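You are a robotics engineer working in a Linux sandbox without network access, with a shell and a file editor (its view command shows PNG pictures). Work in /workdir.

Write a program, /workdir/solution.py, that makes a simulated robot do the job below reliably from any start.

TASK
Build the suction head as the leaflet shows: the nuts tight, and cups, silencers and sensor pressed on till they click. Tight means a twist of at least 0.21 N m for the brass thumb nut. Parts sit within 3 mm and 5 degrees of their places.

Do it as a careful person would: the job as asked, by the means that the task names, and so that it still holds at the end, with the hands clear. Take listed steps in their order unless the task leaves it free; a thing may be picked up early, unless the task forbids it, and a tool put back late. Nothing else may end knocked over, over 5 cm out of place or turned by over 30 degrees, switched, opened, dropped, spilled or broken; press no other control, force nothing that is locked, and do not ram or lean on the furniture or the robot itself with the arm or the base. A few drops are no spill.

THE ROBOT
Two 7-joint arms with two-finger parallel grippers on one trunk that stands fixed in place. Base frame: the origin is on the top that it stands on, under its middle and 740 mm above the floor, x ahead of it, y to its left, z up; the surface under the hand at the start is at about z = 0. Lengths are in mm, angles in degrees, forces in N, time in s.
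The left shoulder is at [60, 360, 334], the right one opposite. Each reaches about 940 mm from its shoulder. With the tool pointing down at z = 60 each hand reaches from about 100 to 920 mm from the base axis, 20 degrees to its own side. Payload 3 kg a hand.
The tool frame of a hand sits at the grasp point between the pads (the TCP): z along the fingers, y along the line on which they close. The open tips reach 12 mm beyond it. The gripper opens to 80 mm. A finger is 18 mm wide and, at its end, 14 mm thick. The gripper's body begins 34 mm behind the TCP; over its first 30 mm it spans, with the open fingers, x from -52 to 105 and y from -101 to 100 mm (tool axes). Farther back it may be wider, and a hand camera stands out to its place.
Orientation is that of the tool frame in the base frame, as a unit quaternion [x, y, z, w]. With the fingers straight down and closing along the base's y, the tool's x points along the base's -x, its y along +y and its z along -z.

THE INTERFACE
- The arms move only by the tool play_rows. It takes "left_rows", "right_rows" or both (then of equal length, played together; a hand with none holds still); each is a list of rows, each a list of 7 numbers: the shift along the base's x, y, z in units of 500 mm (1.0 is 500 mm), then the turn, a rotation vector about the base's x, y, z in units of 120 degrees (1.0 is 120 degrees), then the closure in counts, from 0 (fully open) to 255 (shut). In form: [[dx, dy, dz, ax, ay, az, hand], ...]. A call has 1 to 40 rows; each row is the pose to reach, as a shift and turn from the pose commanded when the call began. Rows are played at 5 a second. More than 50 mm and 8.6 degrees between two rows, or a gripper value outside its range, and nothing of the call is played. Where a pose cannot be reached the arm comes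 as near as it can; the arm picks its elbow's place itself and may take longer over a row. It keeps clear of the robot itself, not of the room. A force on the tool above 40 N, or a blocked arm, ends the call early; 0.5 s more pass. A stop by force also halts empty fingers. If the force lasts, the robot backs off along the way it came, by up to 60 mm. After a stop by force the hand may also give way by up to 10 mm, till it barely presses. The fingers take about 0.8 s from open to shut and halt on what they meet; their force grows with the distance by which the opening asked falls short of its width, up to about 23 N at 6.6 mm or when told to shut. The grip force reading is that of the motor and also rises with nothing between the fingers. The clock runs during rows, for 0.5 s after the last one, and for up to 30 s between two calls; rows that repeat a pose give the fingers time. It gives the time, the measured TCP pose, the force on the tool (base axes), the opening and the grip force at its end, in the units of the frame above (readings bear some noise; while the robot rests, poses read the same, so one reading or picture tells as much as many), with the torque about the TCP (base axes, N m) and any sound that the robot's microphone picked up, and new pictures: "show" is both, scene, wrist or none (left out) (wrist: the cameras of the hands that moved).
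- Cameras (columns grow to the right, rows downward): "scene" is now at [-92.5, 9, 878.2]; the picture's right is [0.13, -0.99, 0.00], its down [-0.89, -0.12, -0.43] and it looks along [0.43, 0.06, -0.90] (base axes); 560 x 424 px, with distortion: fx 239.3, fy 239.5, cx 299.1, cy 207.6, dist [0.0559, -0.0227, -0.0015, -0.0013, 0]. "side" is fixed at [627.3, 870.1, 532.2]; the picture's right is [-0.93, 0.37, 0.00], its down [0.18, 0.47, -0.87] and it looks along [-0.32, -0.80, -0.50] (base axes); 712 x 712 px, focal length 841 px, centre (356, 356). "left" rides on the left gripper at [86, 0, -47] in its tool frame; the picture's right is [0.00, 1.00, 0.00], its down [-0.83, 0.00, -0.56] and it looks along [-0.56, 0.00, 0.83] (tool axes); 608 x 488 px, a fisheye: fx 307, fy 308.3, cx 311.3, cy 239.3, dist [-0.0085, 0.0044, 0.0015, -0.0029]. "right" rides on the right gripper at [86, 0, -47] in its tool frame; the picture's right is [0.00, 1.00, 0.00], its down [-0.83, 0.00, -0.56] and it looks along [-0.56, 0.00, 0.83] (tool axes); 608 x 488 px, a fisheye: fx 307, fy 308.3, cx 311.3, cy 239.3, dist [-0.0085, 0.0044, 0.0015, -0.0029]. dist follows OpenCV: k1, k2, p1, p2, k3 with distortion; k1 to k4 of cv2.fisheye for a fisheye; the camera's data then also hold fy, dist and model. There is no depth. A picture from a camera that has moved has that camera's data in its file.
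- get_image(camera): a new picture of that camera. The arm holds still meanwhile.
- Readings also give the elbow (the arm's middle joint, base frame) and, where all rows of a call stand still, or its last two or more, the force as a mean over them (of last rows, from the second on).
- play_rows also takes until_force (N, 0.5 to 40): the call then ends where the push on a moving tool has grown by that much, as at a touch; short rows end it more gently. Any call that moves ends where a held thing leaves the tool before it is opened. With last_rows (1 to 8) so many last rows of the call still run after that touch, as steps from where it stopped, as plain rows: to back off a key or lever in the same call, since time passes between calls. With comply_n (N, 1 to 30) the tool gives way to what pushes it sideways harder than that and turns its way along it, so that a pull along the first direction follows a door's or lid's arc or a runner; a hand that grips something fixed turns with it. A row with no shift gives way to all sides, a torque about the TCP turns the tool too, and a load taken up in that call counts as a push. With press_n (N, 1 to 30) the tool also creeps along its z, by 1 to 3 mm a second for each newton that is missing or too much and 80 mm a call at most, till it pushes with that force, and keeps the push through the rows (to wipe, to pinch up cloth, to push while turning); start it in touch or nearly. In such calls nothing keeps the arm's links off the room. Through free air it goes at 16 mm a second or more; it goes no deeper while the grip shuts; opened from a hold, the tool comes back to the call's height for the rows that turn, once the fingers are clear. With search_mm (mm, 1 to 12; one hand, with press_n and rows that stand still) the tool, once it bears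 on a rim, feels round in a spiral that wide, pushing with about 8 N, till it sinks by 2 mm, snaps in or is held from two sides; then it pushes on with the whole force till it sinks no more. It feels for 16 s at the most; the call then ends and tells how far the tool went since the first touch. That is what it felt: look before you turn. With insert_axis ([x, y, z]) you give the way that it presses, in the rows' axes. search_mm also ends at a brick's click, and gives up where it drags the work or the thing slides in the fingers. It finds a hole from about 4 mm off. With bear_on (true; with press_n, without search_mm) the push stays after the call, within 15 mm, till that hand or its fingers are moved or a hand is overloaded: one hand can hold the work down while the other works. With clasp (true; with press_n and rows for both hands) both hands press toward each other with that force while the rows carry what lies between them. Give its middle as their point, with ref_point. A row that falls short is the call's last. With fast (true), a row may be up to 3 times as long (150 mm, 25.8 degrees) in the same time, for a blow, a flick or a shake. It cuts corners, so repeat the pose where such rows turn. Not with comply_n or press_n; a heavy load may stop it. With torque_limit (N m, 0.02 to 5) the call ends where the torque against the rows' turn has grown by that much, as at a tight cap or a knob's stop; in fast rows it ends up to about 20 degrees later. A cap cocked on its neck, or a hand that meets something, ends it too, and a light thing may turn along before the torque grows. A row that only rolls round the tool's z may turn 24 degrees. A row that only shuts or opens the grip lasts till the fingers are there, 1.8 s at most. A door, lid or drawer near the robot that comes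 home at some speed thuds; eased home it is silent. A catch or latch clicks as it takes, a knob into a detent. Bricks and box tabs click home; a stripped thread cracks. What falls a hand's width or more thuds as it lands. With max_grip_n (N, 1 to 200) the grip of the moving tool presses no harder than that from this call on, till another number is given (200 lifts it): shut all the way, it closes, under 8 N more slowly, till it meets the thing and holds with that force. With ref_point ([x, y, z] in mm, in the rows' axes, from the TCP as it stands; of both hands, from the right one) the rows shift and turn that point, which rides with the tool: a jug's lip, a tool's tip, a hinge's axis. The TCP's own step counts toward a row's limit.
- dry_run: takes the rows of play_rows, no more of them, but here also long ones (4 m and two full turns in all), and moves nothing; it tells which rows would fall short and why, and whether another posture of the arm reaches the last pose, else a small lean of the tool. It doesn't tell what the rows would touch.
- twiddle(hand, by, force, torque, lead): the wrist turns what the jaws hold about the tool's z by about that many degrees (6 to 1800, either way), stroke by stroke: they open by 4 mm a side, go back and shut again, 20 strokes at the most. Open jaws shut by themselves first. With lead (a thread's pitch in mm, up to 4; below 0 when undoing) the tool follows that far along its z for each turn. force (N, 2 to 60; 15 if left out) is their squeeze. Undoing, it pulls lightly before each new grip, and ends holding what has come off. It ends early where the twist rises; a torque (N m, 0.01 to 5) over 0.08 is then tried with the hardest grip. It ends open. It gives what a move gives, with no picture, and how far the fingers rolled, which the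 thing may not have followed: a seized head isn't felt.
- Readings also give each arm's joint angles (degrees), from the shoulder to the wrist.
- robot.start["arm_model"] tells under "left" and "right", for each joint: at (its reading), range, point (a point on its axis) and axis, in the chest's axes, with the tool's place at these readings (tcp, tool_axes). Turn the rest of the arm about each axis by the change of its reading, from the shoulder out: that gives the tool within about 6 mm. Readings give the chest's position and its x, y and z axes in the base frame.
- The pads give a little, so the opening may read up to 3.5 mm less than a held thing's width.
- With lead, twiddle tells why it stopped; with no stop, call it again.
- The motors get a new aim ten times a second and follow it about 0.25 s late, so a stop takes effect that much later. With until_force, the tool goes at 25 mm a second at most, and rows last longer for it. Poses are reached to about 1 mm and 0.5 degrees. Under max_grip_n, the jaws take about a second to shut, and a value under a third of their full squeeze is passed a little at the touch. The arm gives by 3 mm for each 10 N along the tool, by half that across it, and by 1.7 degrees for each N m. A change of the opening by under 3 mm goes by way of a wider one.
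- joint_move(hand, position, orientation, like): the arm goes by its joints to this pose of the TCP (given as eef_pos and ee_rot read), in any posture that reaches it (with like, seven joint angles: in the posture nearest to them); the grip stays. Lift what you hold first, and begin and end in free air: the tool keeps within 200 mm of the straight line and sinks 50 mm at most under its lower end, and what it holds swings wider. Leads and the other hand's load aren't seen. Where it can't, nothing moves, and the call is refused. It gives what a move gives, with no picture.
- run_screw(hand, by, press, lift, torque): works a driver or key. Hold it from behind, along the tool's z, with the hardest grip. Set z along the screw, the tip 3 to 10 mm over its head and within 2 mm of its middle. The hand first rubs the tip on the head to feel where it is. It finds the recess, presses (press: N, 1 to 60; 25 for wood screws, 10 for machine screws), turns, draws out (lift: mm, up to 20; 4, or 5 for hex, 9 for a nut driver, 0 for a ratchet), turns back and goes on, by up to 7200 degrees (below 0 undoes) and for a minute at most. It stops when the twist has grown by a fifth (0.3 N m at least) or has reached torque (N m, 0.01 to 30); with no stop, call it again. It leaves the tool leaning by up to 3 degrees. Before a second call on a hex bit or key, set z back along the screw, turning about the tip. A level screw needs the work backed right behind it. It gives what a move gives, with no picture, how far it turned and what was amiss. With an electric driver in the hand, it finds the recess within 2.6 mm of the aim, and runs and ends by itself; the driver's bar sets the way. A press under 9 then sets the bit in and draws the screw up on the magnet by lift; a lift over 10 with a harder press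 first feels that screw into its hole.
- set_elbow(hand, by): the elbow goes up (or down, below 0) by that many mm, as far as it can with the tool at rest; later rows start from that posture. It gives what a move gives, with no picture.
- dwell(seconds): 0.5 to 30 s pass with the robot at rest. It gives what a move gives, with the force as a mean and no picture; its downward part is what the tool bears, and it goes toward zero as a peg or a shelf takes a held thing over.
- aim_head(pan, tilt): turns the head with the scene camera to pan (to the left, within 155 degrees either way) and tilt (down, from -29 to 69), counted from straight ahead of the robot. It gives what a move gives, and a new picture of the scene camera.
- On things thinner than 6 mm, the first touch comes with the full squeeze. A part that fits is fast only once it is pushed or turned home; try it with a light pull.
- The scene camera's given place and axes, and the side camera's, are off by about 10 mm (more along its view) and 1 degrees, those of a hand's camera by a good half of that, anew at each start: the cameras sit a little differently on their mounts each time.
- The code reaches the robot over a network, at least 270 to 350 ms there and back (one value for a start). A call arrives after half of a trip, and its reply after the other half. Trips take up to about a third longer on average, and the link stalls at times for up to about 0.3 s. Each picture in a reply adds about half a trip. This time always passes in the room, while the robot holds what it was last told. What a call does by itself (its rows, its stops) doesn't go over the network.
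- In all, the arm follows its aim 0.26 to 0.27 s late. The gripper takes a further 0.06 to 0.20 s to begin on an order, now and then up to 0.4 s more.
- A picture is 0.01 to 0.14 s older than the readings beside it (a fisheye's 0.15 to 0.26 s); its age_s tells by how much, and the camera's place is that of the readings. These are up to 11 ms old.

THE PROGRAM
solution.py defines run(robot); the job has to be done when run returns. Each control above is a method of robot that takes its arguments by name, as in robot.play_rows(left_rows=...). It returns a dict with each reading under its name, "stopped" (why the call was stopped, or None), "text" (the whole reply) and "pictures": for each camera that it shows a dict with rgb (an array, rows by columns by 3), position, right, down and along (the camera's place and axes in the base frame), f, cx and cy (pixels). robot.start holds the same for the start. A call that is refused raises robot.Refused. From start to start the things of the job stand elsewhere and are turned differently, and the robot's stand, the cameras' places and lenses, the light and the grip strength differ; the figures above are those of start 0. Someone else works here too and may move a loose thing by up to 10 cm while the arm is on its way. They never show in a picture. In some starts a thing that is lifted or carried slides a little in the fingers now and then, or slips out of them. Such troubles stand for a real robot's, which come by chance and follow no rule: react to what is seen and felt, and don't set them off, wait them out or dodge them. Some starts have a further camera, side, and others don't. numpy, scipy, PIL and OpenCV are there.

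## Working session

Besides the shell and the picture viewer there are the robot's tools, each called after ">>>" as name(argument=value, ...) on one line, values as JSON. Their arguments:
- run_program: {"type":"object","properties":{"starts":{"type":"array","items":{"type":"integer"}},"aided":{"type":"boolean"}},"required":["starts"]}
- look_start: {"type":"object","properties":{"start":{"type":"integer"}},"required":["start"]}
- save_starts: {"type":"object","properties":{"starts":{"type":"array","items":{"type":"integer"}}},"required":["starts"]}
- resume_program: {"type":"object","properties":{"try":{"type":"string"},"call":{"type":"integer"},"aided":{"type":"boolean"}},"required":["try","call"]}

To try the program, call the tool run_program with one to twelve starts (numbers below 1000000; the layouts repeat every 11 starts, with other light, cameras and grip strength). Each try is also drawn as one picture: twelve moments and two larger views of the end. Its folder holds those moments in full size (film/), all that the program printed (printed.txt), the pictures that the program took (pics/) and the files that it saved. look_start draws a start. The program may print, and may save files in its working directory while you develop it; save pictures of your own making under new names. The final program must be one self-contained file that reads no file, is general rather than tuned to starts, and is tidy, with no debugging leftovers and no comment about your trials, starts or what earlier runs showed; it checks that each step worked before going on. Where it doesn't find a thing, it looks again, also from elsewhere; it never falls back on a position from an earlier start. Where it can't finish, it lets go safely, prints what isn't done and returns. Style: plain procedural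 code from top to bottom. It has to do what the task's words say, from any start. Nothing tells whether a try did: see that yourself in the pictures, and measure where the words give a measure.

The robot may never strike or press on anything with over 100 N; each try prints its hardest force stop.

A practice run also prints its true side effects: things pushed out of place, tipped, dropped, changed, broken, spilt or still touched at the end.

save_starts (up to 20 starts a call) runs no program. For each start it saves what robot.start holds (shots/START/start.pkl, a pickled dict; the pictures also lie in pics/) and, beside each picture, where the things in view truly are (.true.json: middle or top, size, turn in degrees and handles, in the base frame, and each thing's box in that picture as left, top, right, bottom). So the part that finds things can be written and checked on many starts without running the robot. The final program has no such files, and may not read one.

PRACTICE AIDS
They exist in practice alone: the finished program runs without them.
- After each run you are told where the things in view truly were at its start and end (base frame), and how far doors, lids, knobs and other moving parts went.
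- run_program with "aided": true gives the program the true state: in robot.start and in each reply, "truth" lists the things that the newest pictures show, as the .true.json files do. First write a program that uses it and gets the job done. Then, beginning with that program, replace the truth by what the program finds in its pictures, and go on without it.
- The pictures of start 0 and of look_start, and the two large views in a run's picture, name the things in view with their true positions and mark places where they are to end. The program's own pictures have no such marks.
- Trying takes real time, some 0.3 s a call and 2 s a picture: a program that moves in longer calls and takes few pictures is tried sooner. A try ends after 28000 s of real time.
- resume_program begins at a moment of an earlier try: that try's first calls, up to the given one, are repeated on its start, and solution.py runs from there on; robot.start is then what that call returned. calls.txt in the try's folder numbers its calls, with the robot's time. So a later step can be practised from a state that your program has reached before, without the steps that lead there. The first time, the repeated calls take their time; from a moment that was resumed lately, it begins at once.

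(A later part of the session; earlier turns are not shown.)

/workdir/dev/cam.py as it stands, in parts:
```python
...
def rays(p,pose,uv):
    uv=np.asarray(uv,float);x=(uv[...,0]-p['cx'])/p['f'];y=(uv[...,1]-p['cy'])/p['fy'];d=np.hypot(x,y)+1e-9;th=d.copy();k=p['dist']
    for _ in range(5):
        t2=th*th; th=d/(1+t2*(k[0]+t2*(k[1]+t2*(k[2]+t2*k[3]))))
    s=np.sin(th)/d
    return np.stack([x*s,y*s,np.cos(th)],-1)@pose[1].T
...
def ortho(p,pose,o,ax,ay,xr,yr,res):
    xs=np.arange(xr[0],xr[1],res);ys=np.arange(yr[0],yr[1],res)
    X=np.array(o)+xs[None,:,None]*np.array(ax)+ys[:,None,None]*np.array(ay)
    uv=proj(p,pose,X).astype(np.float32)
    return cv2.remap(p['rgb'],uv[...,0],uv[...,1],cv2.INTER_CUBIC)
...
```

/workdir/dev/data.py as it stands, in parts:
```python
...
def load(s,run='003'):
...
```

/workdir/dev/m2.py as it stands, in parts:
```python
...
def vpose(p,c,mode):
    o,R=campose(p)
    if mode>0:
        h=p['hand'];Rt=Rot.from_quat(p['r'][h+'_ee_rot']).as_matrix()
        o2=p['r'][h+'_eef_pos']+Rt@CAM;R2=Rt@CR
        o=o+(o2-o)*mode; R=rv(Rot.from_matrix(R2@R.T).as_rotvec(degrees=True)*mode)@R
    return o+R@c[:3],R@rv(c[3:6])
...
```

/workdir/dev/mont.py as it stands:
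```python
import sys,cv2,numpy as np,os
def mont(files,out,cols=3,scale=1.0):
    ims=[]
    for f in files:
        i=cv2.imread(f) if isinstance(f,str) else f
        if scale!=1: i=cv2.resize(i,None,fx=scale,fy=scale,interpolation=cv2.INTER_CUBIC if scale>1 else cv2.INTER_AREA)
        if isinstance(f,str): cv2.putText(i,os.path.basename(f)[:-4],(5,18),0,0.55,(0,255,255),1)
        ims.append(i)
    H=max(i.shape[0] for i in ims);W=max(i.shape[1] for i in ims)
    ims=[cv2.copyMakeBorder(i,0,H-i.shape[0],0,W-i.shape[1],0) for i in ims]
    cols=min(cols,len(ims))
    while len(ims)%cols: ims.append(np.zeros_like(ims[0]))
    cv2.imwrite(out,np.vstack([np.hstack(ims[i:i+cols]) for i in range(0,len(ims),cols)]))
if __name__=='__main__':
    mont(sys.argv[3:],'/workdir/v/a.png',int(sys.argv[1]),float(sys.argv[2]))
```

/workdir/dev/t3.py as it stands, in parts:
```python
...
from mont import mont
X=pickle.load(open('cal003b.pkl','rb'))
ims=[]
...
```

View /workdir/v/a.png

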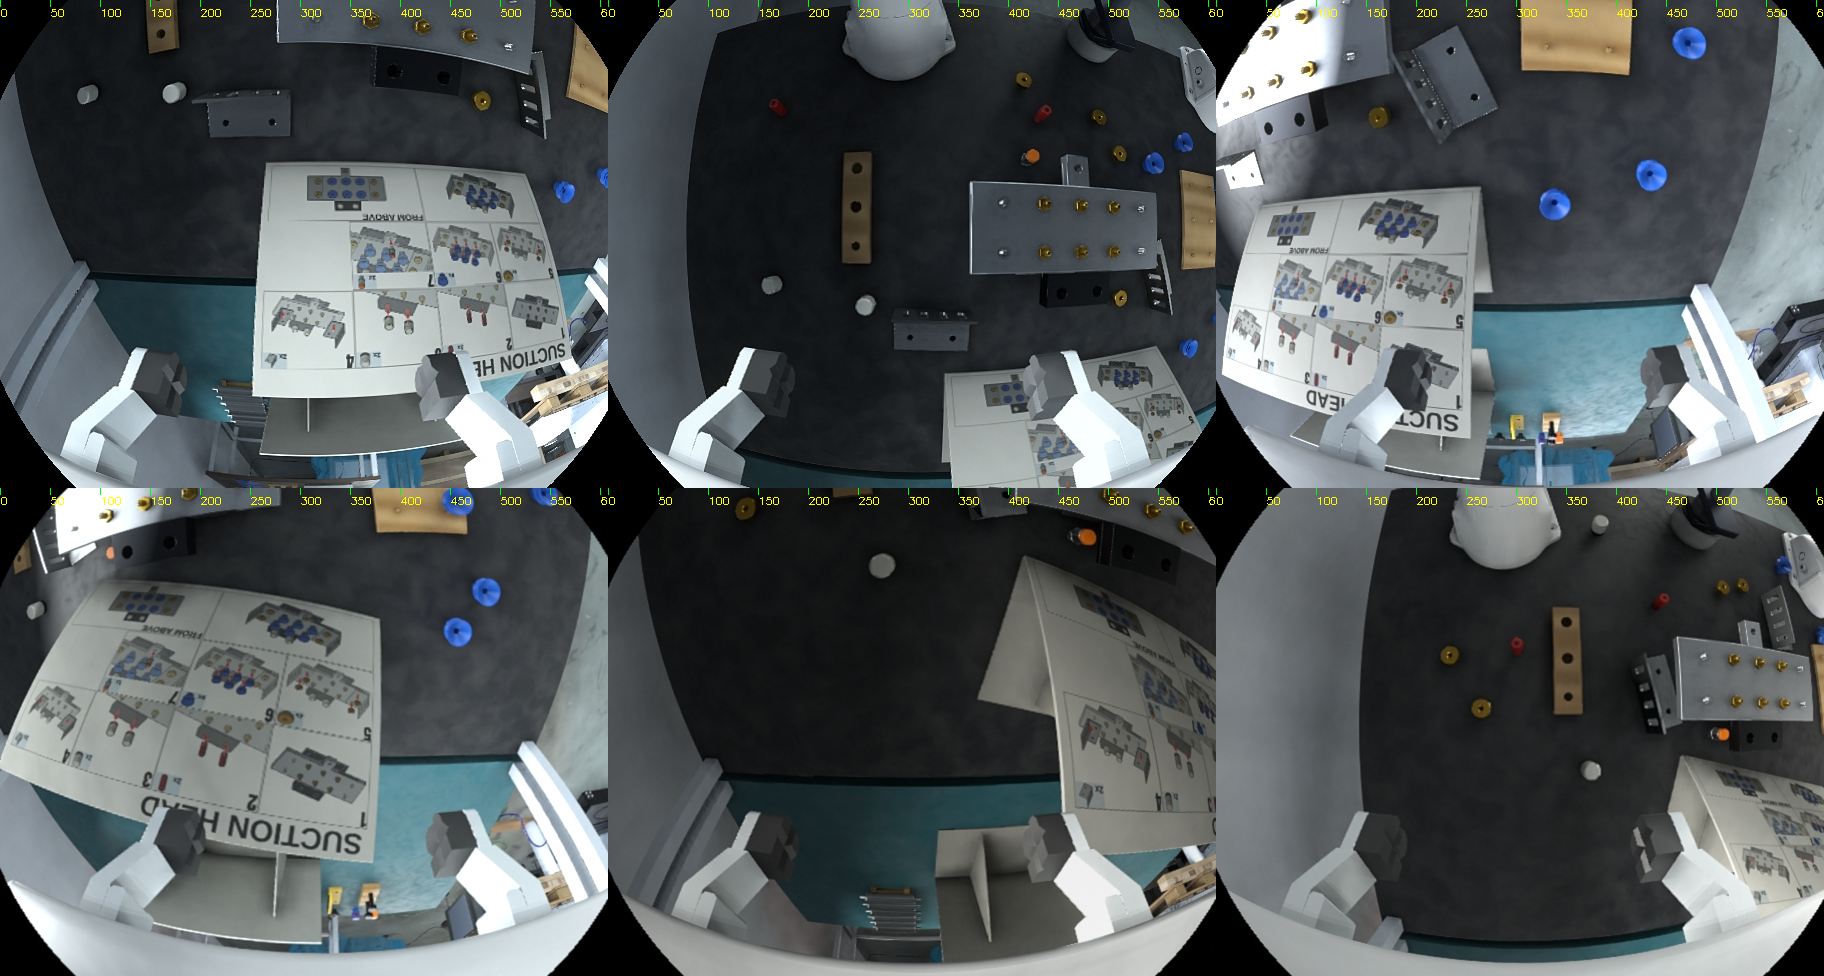

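```bash
cd /workdir/dev; cat > t4.py <<'EOF'
from cam import *; from data import *
from m2 import vpose
X=pickle.load(open('cal003b.pkl','rb'))
def ray(s,i,uv,P={}):
    if s not in P: P[s]=load(s)[0]
    p=P[s][i];x=X[s,1];po=vpose(p,x[4:10] if p['hand']=='left' else x[10:16],1); return po[0],rays(p,po,uv)
def tri(rs):
    A=sum(np.eye(3)-np.outer(d,d) for o,d in rs);b=sum((np.eye(3)-np.outer(d,d))@o for o,d in rs);return np.linalg.solve(A,b)
def pl(r,z): return r[0]+r[1]*(z-r[0][2])/r[1][2]
a=tri([ray(8,1,(266,162)),ray(8,3,(336,373)),ray(8,0,(46,204))]);b=tri([ray(8,1,(526,174)),ray(8,3,(549,347)),ray(8,0,(265,187))])
print(a,b,np.linalg.norm(a-b))
def top(a,b,r,c):
    n=(b-a);n[2]=0;n/=np.linalg.norm(n); t=r[0]+r[1]*((c-r[0])@n)/(r[1]@n); print('top',t,np.linalg.norm((t-c)[:2]),np.linalg.norm(t-c))
top(a,b,ray(8,1,(253,396)),a);top(a,b,ray(8,0,(253,438)),b)
a=tri([ray(2,0,(105,93)),ray(2,1,(417,69)),ray(2,3,(468,268))]);b=pl(ray(2,0,(380,132)),a[2]);print(a,b,np.linalg.norm(a-b));top(a,b,ray(2,0,(373,374)),b)
print('base',pl(ray(2,1,(370,211)),2),pl(ray(8,0,(277,292)),2))
print('wall',pl(ray(2,3,(143,240)),0),pl(ray(8,3,(79,240)),0),'left edge',pl(ray(2,0,(575,150)),0),pl(ray(8,0,(535,180)),0))
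EOF
python3 t4.py; cat > t5.py <<'EOF'
from cam import *; from data import *
from m2 import vpose
from mont import mont
X=pickle.load(open('cal003b.pkl','rb'));ims=[]
for s in range(1,12):
    P,tr=load(s);x=X[s,1];im=[]
    for i,yr in((2,(-900,0)),(3,(0,900))):
        p=P[i];po=vpose(p,x[4:10] if p['hand']=='left' else x[10:16],1)
        im.append(ortho(p,po,(0,0,0),(0,-1,0),(-1,0,0),yr,(-820,60),3))
    im=np.ascontiguousarray(np.hstack(im)[...,::-1]);im=(255*(im/255)**0.7).astype(np.uint8);cv2.putText(im,str(s),(5,20),0,0.7,(0,255,255),2)
    for y in(600,700,800): im[:10,(900+y)//3]=(0,255,0)
    ims.append(im)
mont(ims,'/workdir/v/a.png',3)
EOF
python3 t5.py
```

```text
[ 590.987 -284.82    -3.351] [586.293 137.381   6.807] 422.3488769238561
top [ 743.278 -283.127  262.244] 152.30088233992802 306.16417124959935
top [717.484 138.839 271.094] 131.19950539097002 295.0606447483064
[433.549 -71.866  -1.666] [523.199 335.611  -1.666] 417.22178807641154
top [673.461 302.551 261.419] 153.8563255459562 304.77145606686685
base [ 618.584 -117.47     2.   ] [779.138 137.448   2.   ]
wall [ 384.467 -598.679    0.   ] [ 384.    -744.488    0.   ] left edge [507.425 706.08    0.   ] [566.641 547.106   0.   ]
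```

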